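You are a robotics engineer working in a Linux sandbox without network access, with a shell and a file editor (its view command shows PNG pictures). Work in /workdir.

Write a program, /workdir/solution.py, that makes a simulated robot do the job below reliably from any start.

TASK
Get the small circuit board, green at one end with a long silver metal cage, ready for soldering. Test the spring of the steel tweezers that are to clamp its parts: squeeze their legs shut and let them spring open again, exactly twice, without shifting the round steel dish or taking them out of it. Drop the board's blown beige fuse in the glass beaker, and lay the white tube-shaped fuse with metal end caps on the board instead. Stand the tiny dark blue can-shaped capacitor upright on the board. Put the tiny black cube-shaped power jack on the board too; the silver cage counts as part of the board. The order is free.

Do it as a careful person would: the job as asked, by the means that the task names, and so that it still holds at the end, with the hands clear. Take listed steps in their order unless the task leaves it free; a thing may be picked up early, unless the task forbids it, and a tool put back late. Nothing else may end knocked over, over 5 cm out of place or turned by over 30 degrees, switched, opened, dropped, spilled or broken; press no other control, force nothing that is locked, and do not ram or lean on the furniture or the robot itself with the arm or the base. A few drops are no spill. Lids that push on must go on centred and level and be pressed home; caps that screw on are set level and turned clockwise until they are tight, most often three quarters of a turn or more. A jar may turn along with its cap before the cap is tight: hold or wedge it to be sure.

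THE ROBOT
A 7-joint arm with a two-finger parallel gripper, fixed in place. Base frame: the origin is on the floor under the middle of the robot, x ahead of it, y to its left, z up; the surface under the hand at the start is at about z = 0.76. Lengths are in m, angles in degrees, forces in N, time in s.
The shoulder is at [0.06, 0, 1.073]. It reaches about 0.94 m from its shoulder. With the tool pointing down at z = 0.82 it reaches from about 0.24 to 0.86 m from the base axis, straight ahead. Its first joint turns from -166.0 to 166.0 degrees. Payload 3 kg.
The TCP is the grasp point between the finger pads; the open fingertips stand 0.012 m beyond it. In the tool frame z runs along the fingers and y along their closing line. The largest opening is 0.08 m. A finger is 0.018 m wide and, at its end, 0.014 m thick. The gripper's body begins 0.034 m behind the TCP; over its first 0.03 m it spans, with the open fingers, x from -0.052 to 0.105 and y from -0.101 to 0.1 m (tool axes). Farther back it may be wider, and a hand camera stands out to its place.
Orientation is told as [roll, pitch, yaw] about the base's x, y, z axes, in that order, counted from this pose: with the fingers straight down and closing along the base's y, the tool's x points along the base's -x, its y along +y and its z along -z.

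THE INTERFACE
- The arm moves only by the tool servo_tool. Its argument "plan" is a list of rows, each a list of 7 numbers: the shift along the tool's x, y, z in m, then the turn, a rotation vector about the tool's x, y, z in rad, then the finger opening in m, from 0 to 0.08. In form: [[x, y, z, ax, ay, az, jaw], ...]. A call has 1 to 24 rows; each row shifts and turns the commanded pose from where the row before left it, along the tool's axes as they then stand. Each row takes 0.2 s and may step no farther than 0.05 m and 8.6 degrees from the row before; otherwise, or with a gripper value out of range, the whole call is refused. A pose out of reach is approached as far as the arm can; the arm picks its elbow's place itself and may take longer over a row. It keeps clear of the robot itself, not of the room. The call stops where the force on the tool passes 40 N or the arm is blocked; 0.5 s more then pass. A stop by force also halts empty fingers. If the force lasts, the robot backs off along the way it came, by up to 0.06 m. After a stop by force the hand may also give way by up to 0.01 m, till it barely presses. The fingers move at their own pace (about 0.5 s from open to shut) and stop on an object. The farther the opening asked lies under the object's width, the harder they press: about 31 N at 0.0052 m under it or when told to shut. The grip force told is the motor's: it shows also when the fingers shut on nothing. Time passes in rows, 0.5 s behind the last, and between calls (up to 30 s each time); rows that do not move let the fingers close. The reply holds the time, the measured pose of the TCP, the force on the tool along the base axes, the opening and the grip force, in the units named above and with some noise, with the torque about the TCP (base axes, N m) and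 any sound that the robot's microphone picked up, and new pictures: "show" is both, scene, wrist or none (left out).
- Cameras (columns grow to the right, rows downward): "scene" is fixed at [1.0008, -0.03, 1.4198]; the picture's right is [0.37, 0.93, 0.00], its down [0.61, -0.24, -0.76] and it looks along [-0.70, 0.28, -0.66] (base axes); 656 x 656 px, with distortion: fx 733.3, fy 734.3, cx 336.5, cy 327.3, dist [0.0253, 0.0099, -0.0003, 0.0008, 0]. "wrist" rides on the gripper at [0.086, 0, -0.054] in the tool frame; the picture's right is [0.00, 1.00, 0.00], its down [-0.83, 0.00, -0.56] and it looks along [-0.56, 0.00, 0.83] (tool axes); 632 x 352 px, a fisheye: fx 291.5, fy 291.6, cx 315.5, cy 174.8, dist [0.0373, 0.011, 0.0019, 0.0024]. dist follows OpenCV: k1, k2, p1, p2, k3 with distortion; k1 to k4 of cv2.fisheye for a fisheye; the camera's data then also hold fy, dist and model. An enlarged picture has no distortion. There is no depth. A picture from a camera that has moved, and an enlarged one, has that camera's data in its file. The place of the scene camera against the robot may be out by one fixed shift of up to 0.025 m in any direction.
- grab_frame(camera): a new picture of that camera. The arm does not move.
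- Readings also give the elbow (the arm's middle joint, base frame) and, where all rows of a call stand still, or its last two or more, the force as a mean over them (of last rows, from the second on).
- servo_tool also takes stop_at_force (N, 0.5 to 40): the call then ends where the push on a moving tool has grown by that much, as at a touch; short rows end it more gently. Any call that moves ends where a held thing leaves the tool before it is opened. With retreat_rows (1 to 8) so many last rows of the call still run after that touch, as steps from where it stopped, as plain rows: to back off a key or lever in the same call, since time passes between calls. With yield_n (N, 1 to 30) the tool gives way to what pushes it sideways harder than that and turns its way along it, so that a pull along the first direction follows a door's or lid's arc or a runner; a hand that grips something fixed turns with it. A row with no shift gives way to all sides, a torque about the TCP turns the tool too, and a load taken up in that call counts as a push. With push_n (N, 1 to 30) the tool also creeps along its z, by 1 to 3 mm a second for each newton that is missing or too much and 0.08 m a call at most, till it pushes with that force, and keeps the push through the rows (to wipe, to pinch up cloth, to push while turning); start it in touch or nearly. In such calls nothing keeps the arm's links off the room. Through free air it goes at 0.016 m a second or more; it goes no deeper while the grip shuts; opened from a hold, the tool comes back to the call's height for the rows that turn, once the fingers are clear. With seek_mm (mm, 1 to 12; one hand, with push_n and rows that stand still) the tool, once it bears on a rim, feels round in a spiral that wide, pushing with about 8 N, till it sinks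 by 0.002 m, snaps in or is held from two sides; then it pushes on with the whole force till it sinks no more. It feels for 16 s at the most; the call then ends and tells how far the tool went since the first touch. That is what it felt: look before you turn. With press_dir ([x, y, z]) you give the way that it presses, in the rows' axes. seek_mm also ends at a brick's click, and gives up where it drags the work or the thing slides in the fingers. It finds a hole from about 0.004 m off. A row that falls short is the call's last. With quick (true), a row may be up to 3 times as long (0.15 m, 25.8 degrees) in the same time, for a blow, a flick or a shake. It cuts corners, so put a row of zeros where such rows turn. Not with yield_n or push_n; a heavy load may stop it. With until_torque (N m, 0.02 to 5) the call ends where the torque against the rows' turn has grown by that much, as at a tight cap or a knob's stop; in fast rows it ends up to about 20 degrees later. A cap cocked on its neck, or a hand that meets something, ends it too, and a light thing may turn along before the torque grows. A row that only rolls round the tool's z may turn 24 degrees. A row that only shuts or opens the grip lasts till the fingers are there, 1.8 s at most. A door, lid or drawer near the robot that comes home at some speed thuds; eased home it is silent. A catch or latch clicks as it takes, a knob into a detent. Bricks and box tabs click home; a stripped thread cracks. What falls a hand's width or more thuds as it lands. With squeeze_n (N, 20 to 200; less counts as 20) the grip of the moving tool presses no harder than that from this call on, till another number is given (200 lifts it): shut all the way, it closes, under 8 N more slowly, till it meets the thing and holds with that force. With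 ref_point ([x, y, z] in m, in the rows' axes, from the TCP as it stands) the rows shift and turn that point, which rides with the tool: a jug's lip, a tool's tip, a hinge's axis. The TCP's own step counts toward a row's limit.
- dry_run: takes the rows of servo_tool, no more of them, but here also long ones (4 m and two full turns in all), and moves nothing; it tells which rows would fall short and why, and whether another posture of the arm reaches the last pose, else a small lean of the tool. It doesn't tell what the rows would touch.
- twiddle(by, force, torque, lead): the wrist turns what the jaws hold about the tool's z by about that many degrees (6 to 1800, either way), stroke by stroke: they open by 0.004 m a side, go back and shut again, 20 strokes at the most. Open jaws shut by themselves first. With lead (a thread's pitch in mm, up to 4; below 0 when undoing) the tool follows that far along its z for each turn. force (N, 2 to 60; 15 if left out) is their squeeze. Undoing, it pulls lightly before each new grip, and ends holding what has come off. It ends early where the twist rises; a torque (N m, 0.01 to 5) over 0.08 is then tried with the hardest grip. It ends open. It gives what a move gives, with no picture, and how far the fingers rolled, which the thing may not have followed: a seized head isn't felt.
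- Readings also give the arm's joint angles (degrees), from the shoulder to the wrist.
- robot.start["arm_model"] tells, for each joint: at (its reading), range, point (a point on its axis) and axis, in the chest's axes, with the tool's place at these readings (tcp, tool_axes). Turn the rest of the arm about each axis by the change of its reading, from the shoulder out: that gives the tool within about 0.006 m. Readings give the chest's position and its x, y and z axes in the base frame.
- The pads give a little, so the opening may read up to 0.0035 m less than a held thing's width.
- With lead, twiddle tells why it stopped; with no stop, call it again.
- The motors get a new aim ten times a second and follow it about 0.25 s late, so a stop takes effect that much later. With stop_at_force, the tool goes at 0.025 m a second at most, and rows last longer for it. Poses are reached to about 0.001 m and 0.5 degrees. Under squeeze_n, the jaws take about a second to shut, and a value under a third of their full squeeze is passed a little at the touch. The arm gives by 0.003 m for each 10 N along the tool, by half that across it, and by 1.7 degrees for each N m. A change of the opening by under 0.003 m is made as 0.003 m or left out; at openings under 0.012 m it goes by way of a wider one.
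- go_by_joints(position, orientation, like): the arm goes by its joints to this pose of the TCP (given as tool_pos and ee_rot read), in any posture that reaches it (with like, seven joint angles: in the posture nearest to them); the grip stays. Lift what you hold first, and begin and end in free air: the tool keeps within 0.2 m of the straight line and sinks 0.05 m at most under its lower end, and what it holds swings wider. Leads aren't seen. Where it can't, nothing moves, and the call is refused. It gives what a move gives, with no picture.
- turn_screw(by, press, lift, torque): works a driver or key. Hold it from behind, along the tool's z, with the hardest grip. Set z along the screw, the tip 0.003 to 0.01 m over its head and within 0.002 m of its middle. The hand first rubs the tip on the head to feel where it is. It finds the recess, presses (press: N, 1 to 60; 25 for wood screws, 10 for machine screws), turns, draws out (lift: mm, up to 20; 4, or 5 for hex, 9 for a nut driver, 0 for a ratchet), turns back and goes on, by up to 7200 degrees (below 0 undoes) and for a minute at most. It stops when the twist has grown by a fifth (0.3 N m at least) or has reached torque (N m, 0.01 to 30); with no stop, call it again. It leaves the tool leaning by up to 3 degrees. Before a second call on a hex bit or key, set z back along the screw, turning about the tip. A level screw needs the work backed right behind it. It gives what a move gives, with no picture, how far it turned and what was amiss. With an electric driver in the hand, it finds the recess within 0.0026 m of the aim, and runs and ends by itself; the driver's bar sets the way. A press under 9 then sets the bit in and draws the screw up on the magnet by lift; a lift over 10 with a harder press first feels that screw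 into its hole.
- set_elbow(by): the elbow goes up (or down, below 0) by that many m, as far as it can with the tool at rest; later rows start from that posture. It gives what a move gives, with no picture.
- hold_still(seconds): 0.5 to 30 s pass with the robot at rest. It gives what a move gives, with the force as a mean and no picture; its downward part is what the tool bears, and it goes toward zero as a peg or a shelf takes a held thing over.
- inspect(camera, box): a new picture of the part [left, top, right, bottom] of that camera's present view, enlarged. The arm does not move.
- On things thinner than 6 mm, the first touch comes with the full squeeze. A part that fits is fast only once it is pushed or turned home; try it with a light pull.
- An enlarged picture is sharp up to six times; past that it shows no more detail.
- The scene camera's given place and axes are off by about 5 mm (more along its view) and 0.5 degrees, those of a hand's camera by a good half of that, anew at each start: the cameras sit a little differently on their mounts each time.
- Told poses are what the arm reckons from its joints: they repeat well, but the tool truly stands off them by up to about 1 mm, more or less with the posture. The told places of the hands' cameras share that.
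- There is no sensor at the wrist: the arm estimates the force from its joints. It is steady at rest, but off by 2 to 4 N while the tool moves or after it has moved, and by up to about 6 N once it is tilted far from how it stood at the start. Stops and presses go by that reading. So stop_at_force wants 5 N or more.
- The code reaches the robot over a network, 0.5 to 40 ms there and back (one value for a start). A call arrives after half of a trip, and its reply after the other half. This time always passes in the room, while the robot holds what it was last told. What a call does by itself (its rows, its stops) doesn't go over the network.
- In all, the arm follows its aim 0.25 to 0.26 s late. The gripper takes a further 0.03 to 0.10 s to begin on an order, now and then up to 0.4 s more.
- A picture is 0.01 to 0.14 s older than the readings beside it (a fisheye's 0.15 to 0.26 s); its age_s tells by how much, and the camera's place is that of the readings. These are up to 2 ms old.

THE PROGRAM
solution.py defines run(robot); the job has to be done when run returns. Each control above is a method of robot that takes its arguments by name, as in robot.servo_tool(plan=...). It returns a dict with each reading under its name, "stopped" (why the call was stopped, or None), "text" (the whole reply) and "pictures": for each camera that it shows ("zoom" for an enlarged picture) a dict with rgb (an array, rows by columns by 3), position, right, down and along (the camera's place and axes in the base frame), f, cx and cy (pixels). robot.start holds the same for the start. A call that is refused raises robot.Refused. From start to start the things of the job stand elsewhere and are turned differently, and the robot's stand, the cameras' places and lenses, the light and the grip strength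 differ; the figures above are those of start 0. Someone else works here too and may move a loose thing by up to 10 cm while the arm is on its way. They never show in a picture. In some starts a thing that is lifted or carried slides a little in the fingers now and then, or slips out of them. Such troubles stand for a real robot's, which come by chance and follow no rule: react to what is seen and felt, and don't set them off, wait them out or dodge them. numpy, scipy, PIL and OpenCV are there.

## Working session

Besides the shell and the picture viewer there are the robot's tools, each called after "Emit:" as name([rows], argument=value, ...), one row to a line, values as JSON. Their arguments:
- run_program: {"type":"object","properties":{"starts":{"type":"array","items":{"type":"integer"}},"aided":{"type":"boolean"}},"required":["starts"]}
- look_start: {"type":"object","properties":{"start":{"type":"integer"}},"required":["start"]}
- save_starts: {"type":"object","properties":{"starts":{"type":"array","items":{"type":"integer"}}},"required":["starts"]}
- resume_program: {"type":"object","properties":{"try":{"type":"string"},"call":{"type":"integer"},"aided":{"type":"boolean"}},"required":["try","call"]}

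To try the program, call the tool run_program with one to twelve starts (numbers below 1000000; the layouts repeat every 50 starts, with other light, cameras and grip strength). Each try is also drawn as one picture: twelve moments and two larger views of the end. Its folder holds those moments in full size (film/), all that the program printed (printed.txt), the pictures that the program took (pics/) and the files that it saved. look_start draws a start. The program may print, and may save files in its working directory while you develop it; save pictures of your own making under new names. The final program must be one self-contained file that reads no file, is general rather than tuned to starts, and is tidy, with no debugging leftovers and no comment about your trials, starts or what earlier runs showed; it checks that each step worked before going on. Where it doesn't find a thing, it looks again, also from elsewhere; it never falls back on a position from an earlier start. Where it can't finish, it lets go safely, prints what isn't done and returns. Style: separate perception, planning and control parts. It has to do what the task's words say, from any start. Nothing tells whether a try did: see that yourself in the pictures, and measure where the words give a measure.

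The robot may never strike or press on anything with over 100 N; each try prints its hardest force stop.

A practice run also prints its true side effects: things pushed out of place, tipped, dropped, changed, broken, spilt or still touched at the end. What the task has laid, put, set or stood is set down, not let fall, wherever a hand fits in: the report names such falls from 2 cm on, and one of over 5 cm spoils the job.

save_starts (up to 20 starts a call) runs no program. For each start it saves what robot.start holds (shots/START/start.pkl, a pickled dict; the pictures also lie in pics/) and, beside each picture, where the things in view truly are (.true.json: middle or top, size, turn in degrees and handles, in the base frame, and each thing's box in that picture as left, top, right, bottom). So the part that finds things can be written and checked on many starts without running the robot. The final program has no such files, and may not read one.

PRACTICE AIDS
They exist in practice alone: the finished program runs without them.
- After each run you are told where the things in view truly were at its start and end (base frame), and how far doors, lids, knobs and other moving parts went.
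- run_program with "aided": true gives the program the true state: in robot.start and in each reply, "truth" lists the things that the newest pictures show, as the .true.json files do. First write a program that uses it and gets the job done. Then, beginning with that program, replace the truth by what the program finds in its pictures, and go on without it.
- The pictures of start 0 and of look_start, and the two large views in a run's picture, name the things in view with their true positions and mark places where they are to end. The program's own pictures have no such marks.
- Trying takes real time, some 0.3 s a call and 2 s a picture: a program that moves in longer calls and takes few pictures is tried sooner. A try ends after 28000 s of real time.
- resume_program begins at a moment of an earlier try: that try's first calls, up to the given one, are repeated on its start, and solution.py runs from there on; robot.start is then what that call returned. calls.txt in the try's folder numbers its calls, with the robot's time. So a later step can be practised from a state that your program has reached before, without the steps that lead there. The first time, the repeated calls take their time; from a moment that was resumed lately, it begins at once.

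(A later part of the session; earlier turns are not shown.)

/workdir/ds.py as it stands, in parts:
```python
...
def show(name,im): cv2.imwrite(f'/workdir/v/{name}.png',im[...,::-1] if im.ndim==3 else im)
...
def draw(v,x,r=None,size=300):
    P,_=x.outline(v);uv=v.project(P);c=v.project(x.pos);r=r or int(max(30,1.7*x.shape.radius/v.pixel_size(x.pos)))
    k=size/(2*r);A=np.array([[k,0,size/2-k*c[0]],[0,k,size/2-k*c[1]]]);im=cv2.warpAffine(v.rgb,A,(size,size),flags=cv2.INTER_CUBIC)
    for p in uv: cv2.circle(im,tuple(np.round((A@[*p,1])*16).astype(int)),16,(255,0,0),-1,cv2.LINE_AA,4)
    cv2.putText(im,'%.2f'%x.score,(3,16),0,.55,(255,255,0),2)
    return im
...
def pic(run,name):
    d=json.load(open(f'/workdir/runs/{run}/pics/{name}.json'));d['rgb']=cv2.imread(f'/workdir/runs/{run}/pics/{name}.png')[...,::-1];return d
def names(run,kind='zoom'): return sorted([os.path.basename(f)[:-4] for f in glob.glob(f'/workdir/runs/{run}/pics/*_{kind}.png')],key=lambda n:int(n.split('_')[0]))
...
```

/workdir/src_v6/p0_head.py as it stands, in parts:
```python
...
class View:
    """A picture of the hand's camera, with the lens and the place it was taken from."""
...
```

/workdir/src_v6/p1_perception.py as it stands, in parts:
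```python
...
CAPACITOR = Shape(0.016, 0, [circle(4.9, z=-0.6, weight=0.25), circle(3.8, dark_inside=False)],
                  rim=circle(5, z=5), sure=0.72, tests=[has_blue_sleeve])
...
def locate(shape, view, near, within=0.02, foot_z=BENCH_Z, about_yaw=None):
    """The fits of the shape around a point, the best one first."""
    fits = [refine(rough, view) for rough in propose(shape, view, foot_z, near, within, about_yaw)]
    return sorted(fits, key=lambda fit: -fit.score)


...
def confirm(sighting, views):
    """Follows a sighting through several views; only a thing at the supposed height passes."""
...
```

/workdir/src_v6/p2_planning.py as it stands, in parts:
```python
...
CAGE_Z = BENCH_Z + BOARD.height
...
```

View /workdir/v/a.png

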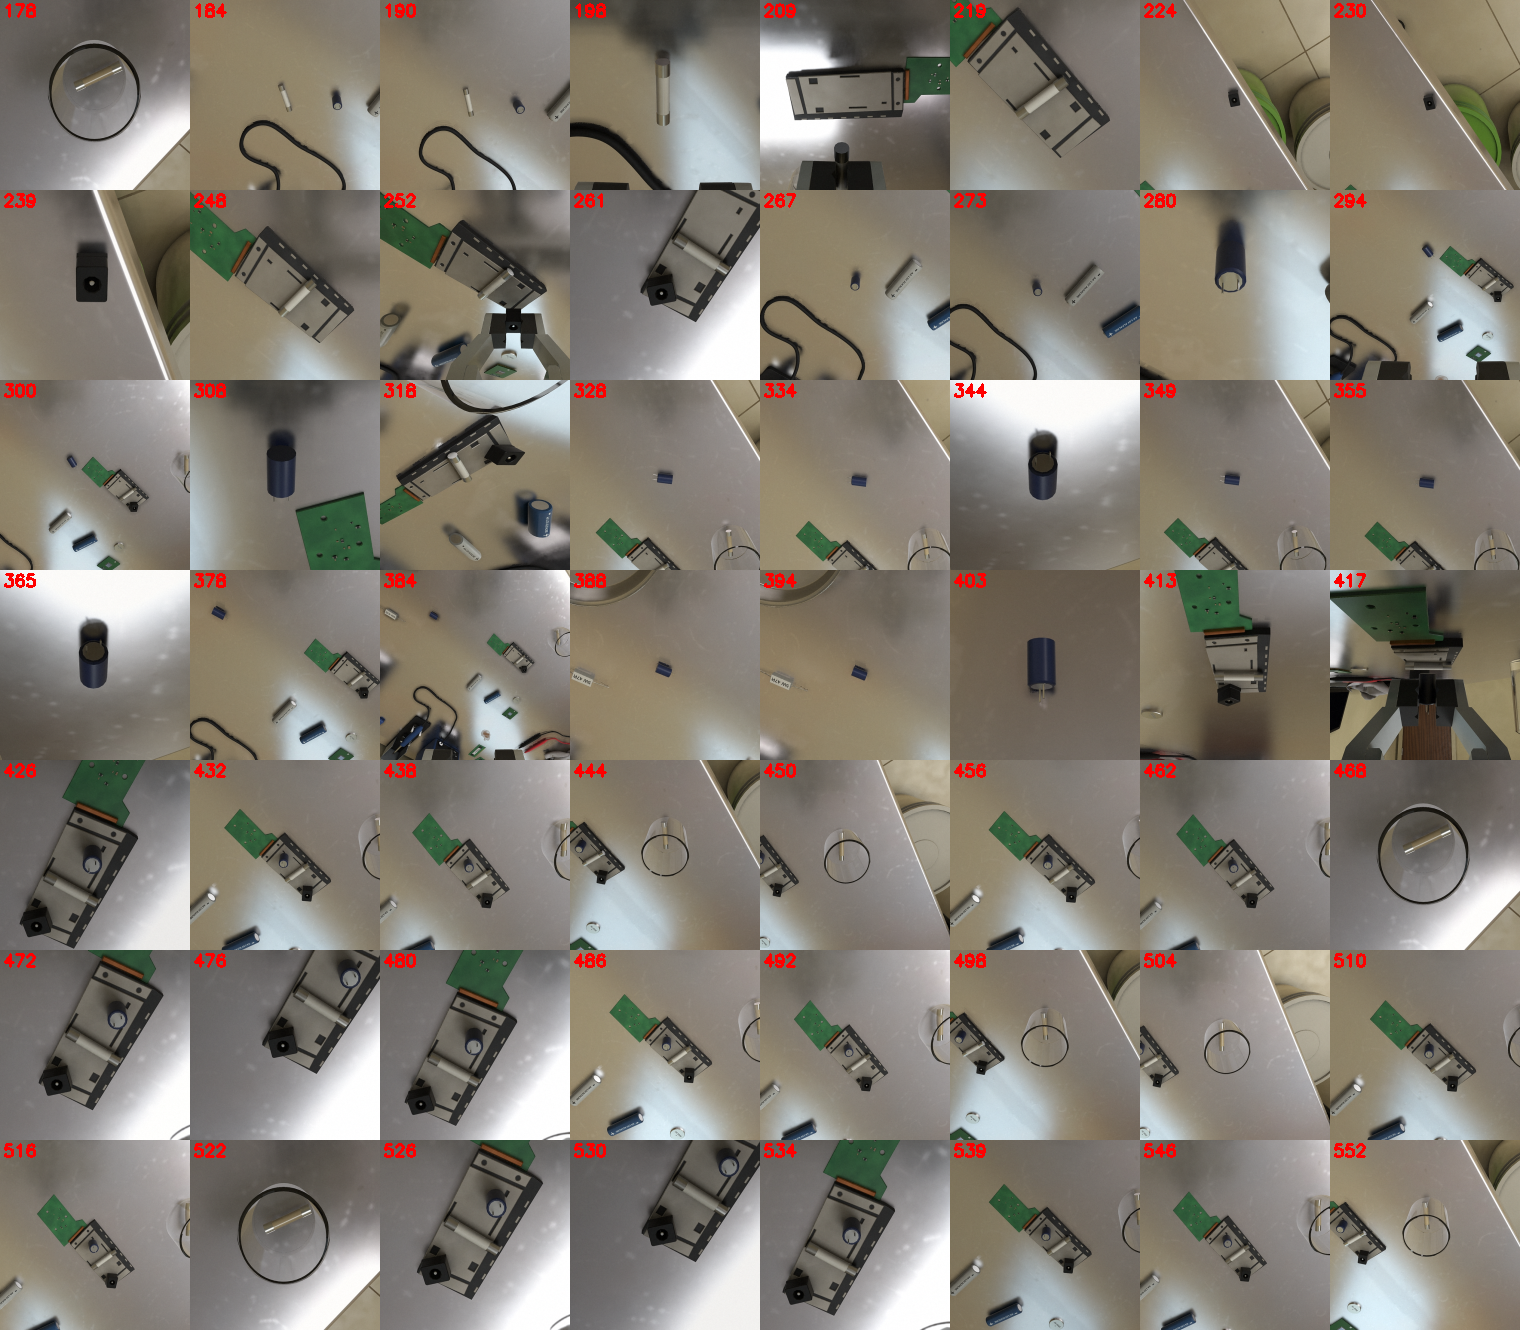

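```bash
cd /workdir && cat > t40.py <<'E'
from ds import *
run='042_start540'
N=names(run)
print(N[-60:])
def v(n): return View(pic(run,n))
cap=np.array([0.475,0.574,CAGE_Z])
tiles=[]
for a,b in (('424','426'),('478','480'),('532','534'),(N[-2][:3],N[-1][:3])):
    try: V=[v(a+'_zoom'),v(b+'_zoom')]
    except Exception as e: print(e);continue
    for view in V:
        f=locate(CAPACITOR,view,cap,0.015,CAGE_Z)
        print(a,b,[(np.round(x.pos,4),round(x.certainty,2)) for x in f[:2]])
        if f:
            c=confirm(f[0],V);print('   confirm',round(c.certainty,2),np.round(c.pos,4));tiles.append(draw(view,f[0]))
show('a',np.vstack([np.hstack(tiles[:4]),np.hstack(tiles[4:8])]))
E
python t40.py; sed -n 140,330p src/p1_perception.py
```

```text
['428_zoom', '432_zoom', '435_zoom', '438_zoom', '441_zoom', '444_zoom', '447_zoom', '450_zoom', '453_zoom', '456_zoom', '459_zoom', '462_zoom', '466_zoom', '468_zoom', '470_zoom', '472_zoom', '474_zoom', '476_zoom', '478_zoom', '480_zoom', '483_zoom', '486_zoom', '489_zoom', '492_zoom', '495_zoom', '498_zoom', '501_zoom', '504_zoom', '507_zoom', '510_zoom', '513_zoom', '516_zoom', '520_zoom', '522_zoom', '524_zoom', '526_zoom', '528_zoom', '530_zoom', '532_zoom', '534_zoom', '536_zoom', '539_zoom', '543_zoom', '546_zoom', '549_zoom', '552_zoom', '555_zoom', '558_zoom', '561_zoom', '564_zoom', '567_zoom', '570_zoom', '573_zoom', '576_zoom', '578_zoom', '580_zoom', '582_zoom', '584_zoom', '586_zoom', '588_zoom']
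424 426 [(array([0.4749, 0.5714, 0.782 ]), np.float64(1.28)), (array([0.4599, 0.5889, 0.782 ]), np.float64(0.43))]
   confirm 0.87 [0.475  0.5715 0.782 ]
424 426 [(array([0.4778, 0.5722, 0.782 ]), np.float64(0.47)), (array([0.4741, 0.5731, 0.782 ]), np.float64(0.34))]
   confirm 0.87 [0.475  0.5715 0.782 ]
478 480 [(array([0.4747, 0.5715, 0.782 ]), np.float64(1.27)), (array([0.4598, 0.589 , 0.782 ]), np.float64(0.49))]
   confirm 0.81 [0.4747 0.5716 0.782 ]
478 480 [(array([0.4776, 0.5725, 0.782 ]), np.float64(0.26)), (array([0.4691, 0.5824, 0.782 ]), np.float64(0.1))]
   confirm 0.81 [0.4747 0.5716 0.782 ]
532 534 [(array([0.4751, 0.5714, 0.782 ]), np.float64(1.27)), (array([0.4602, 0.589 , 0.782 ]), np.float64(0.45))]
   confirm 0.82 [0.4751 0.5714 0.782 ]
532 534 [(array([0.4736, 0.5736, 0.782 ]), np.float64(0.36)), (array([0.4773, 0.5721, 0.782 ]), np.float64(0.28))]
   confirm 0.83 [0.4751 0.5714 0.782 ]
586 588 [(array([0.475 , 0.5713, 0.782 ]), np.float64(1.28)), (array([0.4603, 0.5895, 0.782 ]), np.float64(0.44))]
   confirm 0.91 [0.4751 0.5713 0.782 ]
586 588 [(array([0.4773, 0.5723, 0.782 ]), np.float64(0.5)), (array([0.4672, 0.5887, 0.782 ]), np.float64(0.11))]
   confirm 0.86 [0.475  0.5713 0.782 ]
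    return test


def has_blue_sleeve(sighting, view):
    """The test that the side toward the camera is darker and bluer than the top."""
    facing = replace(sighting, yaw=azimuth(view.pos - sighting.pos))
    top = tone([circle(2.0, count=12)], facing, view)
    side = tone([line((4.3, -2), (4.3, 2), z=z) for z in range(-13, -2, 2)], facing, view)
    darker, bluer = np.maximum(top - side, 0)
    return 1 - 0.8 * (1 - saturate(darker, 0.07) * saturate(bluer, 0.06))


def is_dark(blue):
    """The test that the middle is much darker than the ground, and is blue or is not."""
    def test(sighting, view):
        middle, ground = (tone([circle(radius)], sighting, view) for radius in (3.5, 14))
        darkness = np.interp(ground[0] - middle[0], (0.1, 0.6), (0, 1))
        blueness = np.interp(ground[1] / 2 - middle[1], (0.18, 0.4), (0, 1))
        return darkness * (blueness if blue else 1 - blueness)
    return test


def ends_within(border):
    """The test that the colour of the middle does not go on at this line round it, as on a larger thing."""
    def test(sighting, view):
        brightness, warmth = tone([circle(2.5, z=4)], sighting, view)
        around = np.log(colours_along(border, sighting, view) + 2)
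        return np.mean(np.hypot((around.mean(axis=1) - brightness) / 2, around[:, 0] - around[:, 2] - warmth) > 0.25)
    return test


def facing_leads(sighting, views):
    """The sighting of a lying capacitor, turned so that its x points to the end with the thin leads."""
    def streaks(end):
        rows = np.log([[colours_along(line((x, -5), (x, 5), pitch=0.25), end, view).mean(axis=1) + 15
                        for x in np.linspace(10, 12.4, 5)] for view in views])
        ridges = rows - ndimage.median_filter(rows, (1, 1, 11), mode="nearest")
        unevenness = np.sqrt(ridges.var(axis=1).mean(axis=1))
        return np.median(abs(ridges.mean(axis=1)).max(axis=1) / (unevenness + 0.007))
    return max(sighting, replace(sighting, yaw=sighting.yaw + 180), key=streaks)


FUSE_LENGTH, FUSE_WIDTH = 0.032, 0.00635
FUSE_BODY = [line((-8, y), (8, y), z=2.4, pitch=0.7) for y in (-1.3, 0, 1.3)]
FUSE_FLANKS = [line((-8, y), (8, y)) for y in (-5, 5)]

BOARD = Shape(0.006, 360, [
    joined(dark_patch(-47.3, 7.2, -42.3, 11.3, pitch=2), dark_patch(-44.4, -15.6, -39.4, -11.5, pitch=2)),
    joined(line((-15.8, 13.8), (-27.9, 13.4), pitch=3), line((-27.9, 12.0), (-15.8, 12.4), pitch=3),
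           line((-9.8, -10.3), (-21.8, -10.7), pitch=3), line((-21.8, -12.1), (-9.8, -11.7), pitch=3)),
    joined(line((-55.7, 10.0), (-52.7, -17.0), pitch=4), line((-51.0, -17.0), (-53.9, 10.0), pitch=4)),
    joined(line((3.7, 15.0), (7.5, -13.0), pitch=4), line((9.0, -13.0), (5.2, 15.0), pitch=4)),
    line((7.0, -13.6), (-50.5, -17.2), pitch=4),
], rim=dark_patch(-61, -23, 15, 15, pitch=3), cell=0.001)
CAGE_GREY = [line((-38, 8), (0, 9)), line((-36, -14), (4, -11.5))]
FUSE = Shape(FUSE_WIDTH / 2, 180, [
    joined(*(line((x, -r), (end, -r), pitch=2, signed=False, bulge=0.003)
             for x, end, r in ((-16, -10, 3.1), (-10, 10, 2.7), (10, 16, 3.1)))),
    joined(*(line((x, r), (end, r), pitch=2, signed=False, bulge=0.003)
             for x, end, r in ((16, 10, 3.1), (10, -10, 2.7), (-10, -16, 3.1)))),
    joined(*(line((x, -2), (x, 2), z=2.9, pitch=1, signed=False) for x in (-10, 10))),
    joined(*(line((x, -2), (x, 2), z=2.9, pitch=1, signed=False) for x in (-16, 16))),
], rim=dark_patch(-16, -3.2, 16, 3.2, z=3.2), sure=0.59,
    tests=[plain_along(FUSE_BODY, shade=0.7), pale_along(FUSE_BODY)])
JACK = Shape(0.011, 180, [dark_patch(-5.4, -6.9, 5.4, 6.9), circle(1.0, z=-0.6, count=8, dark_inside=False)],
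             rim=dark_patch(-5.6, -7.1, 5.6, 7.1), sure=0.68,
             tests=[plain_along([dark_patch(-4.1, -5.2, 4.1, 5.2)]), is_dark(blue=False)])
JACK_FLANK = [dark_patch(-4.1, -4.1, 4.1, 4.1), line((-4, -4), (4, 4), pitch=0.7)]
JACK_ON_SIDE, JACK_ON_END = (
    Shape(height, period, [dark_patch(-5.4, -half, 5.4, half)], rim=dark_patch(-7.1, -7.1, 7.1, 7.1), sure=0.77,
          tests=[plain_along(JACK_FLANK), is_dark(blue=False)])
    for height, period, half in ((0.011, 180, 6.9), (0.014, 90, 5.4)))
CAPACITOR = Shape(0.016, 0, [circle(4.9, z=-0.6, weight=0.25), circle(3.8, dark_inside=False)],
                  rim=circle(5, z=5), sure=0.72, tests=[has_blue_sleeve])
CAPACITOR_LYING = Shape(0.005, 180, [
    *(line((-7 * side, -4.9 * side), (7 * side, -4.9 * side), signed=False, bulge=0.0049) for side in (1, -1)),
    joined(*(line((x, -2), (x, 2), z=4.6, pitch=1, signed=False) for x in (-8, 8))),
], rim=dark_patch(-8, -5, 13, 5, z=5), sure=0.66,
    tests=[plain_along([line((-5, y), (5, y), z=4, pitch=0.5) for y in (-3, -1, 1, 3)]), is_dark(blue=True),
           ends_within(dark_patch(-13, -9, 13, 9))])
BEAKER = Shape(0.055, 0, [circle(25.5, count=48), circle(24.1, count=48, dark_inside=False)],
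               rim=circle(26, count=48), sure=0.6)
FINGERTIPS_OPENING = 0.03
FINGERTIPS = Shape(0.0, 360, [
    joined(line((-5, 21), (-5, 16), pitch=0.7), line((-5, -16), (-5, -21), pitch=0.7)),
    joined(line((-4.5, 15.2), (-1.5, 15.1), pitch=0.5), line((-1.5, -15.1), (-4.5, -15.2), pitch=0.5)),
])
DISH = Shape(0.042, 0, [circle(74.0, count=90, signed=False)], rim=circle(75, count=120), cell=0.0013)
# The frame of the tweezers lies where their legs meet when shut, with x toward their tips.
TWEEZERS = Shape(0.006, 360, [
    joined(*(line((-50, back), (46, tip), pitch=4, signed=False) for back, tip in leg))
    for leg in (((1.2, 1.2), (-0.7, 0.65)), ((-2.4, -9.35), (-3.6, -10.0)))
], rim=line((-66, 0), (47, 0)), cell=0.0003)


# ----------------------------------------------------------------------------------------------
# Perception: finding shapes in pictures
# ----------------------------------------------------------------------------------------------

class Grid:
    """Square cells on a level plane; columns run along x and rows along y."""

    def __init__(self, low, high, cell):
        self.low, self.cell = np.asarray(low, float)[:2], cell
        self.shape = tuple(np.ceil((np.asarray(high)[:2] - self.low) / cell).astype(int)[::-1])

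    def place(self, rows, columns, z):
        x, y = self.low[0] + columns * self.cell, self.low[1] + rows * self.cell
        return np.stack(np.broadcast_arrays(x, y, z), axis=-1)

    def rectify(self, view, z):
        """The picture as it would lie on the plane at z, and which cells it covers."""
        places = self.place(*np.indices(self.shape), z)
        blur = max(0.4 * self.cell / abs(view.pixel_size(places.mean(axis=(0, 1)))), 0.3)
        pixels = view.project(places)
        return sample(cv2.GaussianBlur(view.rgb.astype(np.float32), (0, 0), blur), pixels), view.contains(pixels, 3)


def edge_maps(image, covered, directions=16):
    """For each direction, how clearly the picture brightens that way at or beside each cell."""
    smooth = cv2.GaussianBlur(image, (0, 0), 0.8)
    level = cv2.GaussianBlur(image, (0, 0), 2.0) + 15
    slope_x = cv2.Sobel(smooth, -1, 1, 0, scale=1 / 8) / level
    slope_y = cv2.Sobel(smooth, -1, 0, 1, scale=1 / 8) / level
    channel = np.argmax(slope_x ** 2 + slope_y ** 2, axis=2)[..., None]
    slope_x, slope_y = (np.take_along_axis(s, channel, 2)[..., 0] for s in (slope_x, slope_y))
    steepness = np.hypot(slope_x, slope_y) + 1e-6
    crest = saturate(cv2.morphologyEx(steepness, cv2.MORPH_TOPHAT, np.ones((7, 7))), 0.02) * covered
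    crest *= cv2.Canny(np.int16(1e4 * slope_x), np.int16(1e4 * slope_y), 1, 1, L2gradient=True) > 0
    maps = []
    for angle in np.arange(directions) * 360 / directions:
        way = heading(angle).astype(np.float32)
        along = np.maximum((slope_x * way[0] + slope_y * way[1]) / steepness, 0)
        beside = cv2.dilate(crest * np.square(np.square(along)), np.ones((2, 2)))
        maps.append(np.maximum(beside, 0.6 * cv2.dilate(beside, np.ones((3, 3)))))
    return np.array(maps)


def calm_around(edges, inner, outer):
    """For each cell, how free of edges the ring between these two radii is, from 0 to 1."""
    distance = np.hypot(*np.mgrid[-int(outer):int(outer) + 1, -int(outer):int(outer) + 1])
    ring = ((distance >= inner) & (distance <= outer)).astype(np.float32)
    return np.exp(-2 * cv2.filter2D(np.square(edges.max(axis=0)), -1, ring / ring.sum()))


def propose(shape, view, foot_z, near, within, about_yaw):
    """The places where the shape's edges match the picture best, roughly; at any yaw unless one is given."""
    count = 50 if within > 0.03 else 24 if within > 0.012 else 8
    z = foot_z + shape.height
    low, high = near - within, near + within
    cell = max(view.pixel_size(near), shape.cell)
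    margin = int((shape.radius + 0.01) / cell) + 1
    grid = Grid(low - margin * cell, high + margin * cell, cell)
    maps = {}
    for level in np.unique(shape.points[:, 2]):
        signed = edge_maps(*grid.rectify(view, z + level))
        maps[level] = (np.maximum(signed, np.roll(signed, len(signed) // 2, axis=0)), signed)
    rows, columns = (size - 2 * margin for size in grid.shape)
    best, best_yaw = np.zeros((2, rows, columns), np.float32)
    turns = int(np.radians(shape.period) * shape.radius / (2.5 * cell)) + 1
    yaws = np.arange(turns) * shape.period / turns
    if about_yaw is not None and shape.period:
        yaws = about_yaw + yaws[abs(wrap(yaws, shape.period)) < 10]
    for yaw in yaws:
        offsets = (shape.points + 0.1 * shape.bulge[:, None] * shape.normals) @ turn_z(yaw).T
        offsets = np.ceil(offsets[:, :2] / cell).astype(int) + margin
        ways = np.round((np.degrees(np.arctan2(*shape.normals.T[1::-1])) + yaw) / 22.5).astype(int) % 16
        total = np.ones((rows, columns), np.float32)
        for edge in np.unique(shape.edge_of):
            members = np.flatnonzero(shape.edge_of == edge)
            support = np.zeros((rows, columns), np.float32)
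            for i in members:
                column, row = offsets[i]
                support += maps[shape.points[i, 2]][int(shape.signed[i])][
                    ways[i], row:row + rows, column:column + columns]
            total *= (support / len(members) + 0.1) ** np.float32(shape.weights[edge])
        best_yaw[total > best] = yaw
        best = np.maximum(best, total)
    best -= 0.1
    calm = calm_around(maps[0.0][1], (shape.radius + 0.003) / cell, margin)[margin:-margin, margin:-margin]
    merit = best * calm if within > 0.03 else best
    peaks = np.argwhere((merit == ndimage.maximum_filter(merit, 5)) & (best > 0.15))
    peaks = sorted(map(tuple, peaks), key=lambda peak: -merit[peak])[:count]
    return [Sighting(shape, grid.place(*np.add(peak, margin), z), float(best_yaw[peak]), calm=float(calm[peak]))
            for peak in peaks]


def trace_edges(sighting, view, reach):
    """Looks across each point of the outline for the nearest clear edge.

    Gives the outline's normals, the edges' offsets along them and how clear the edges are.
```

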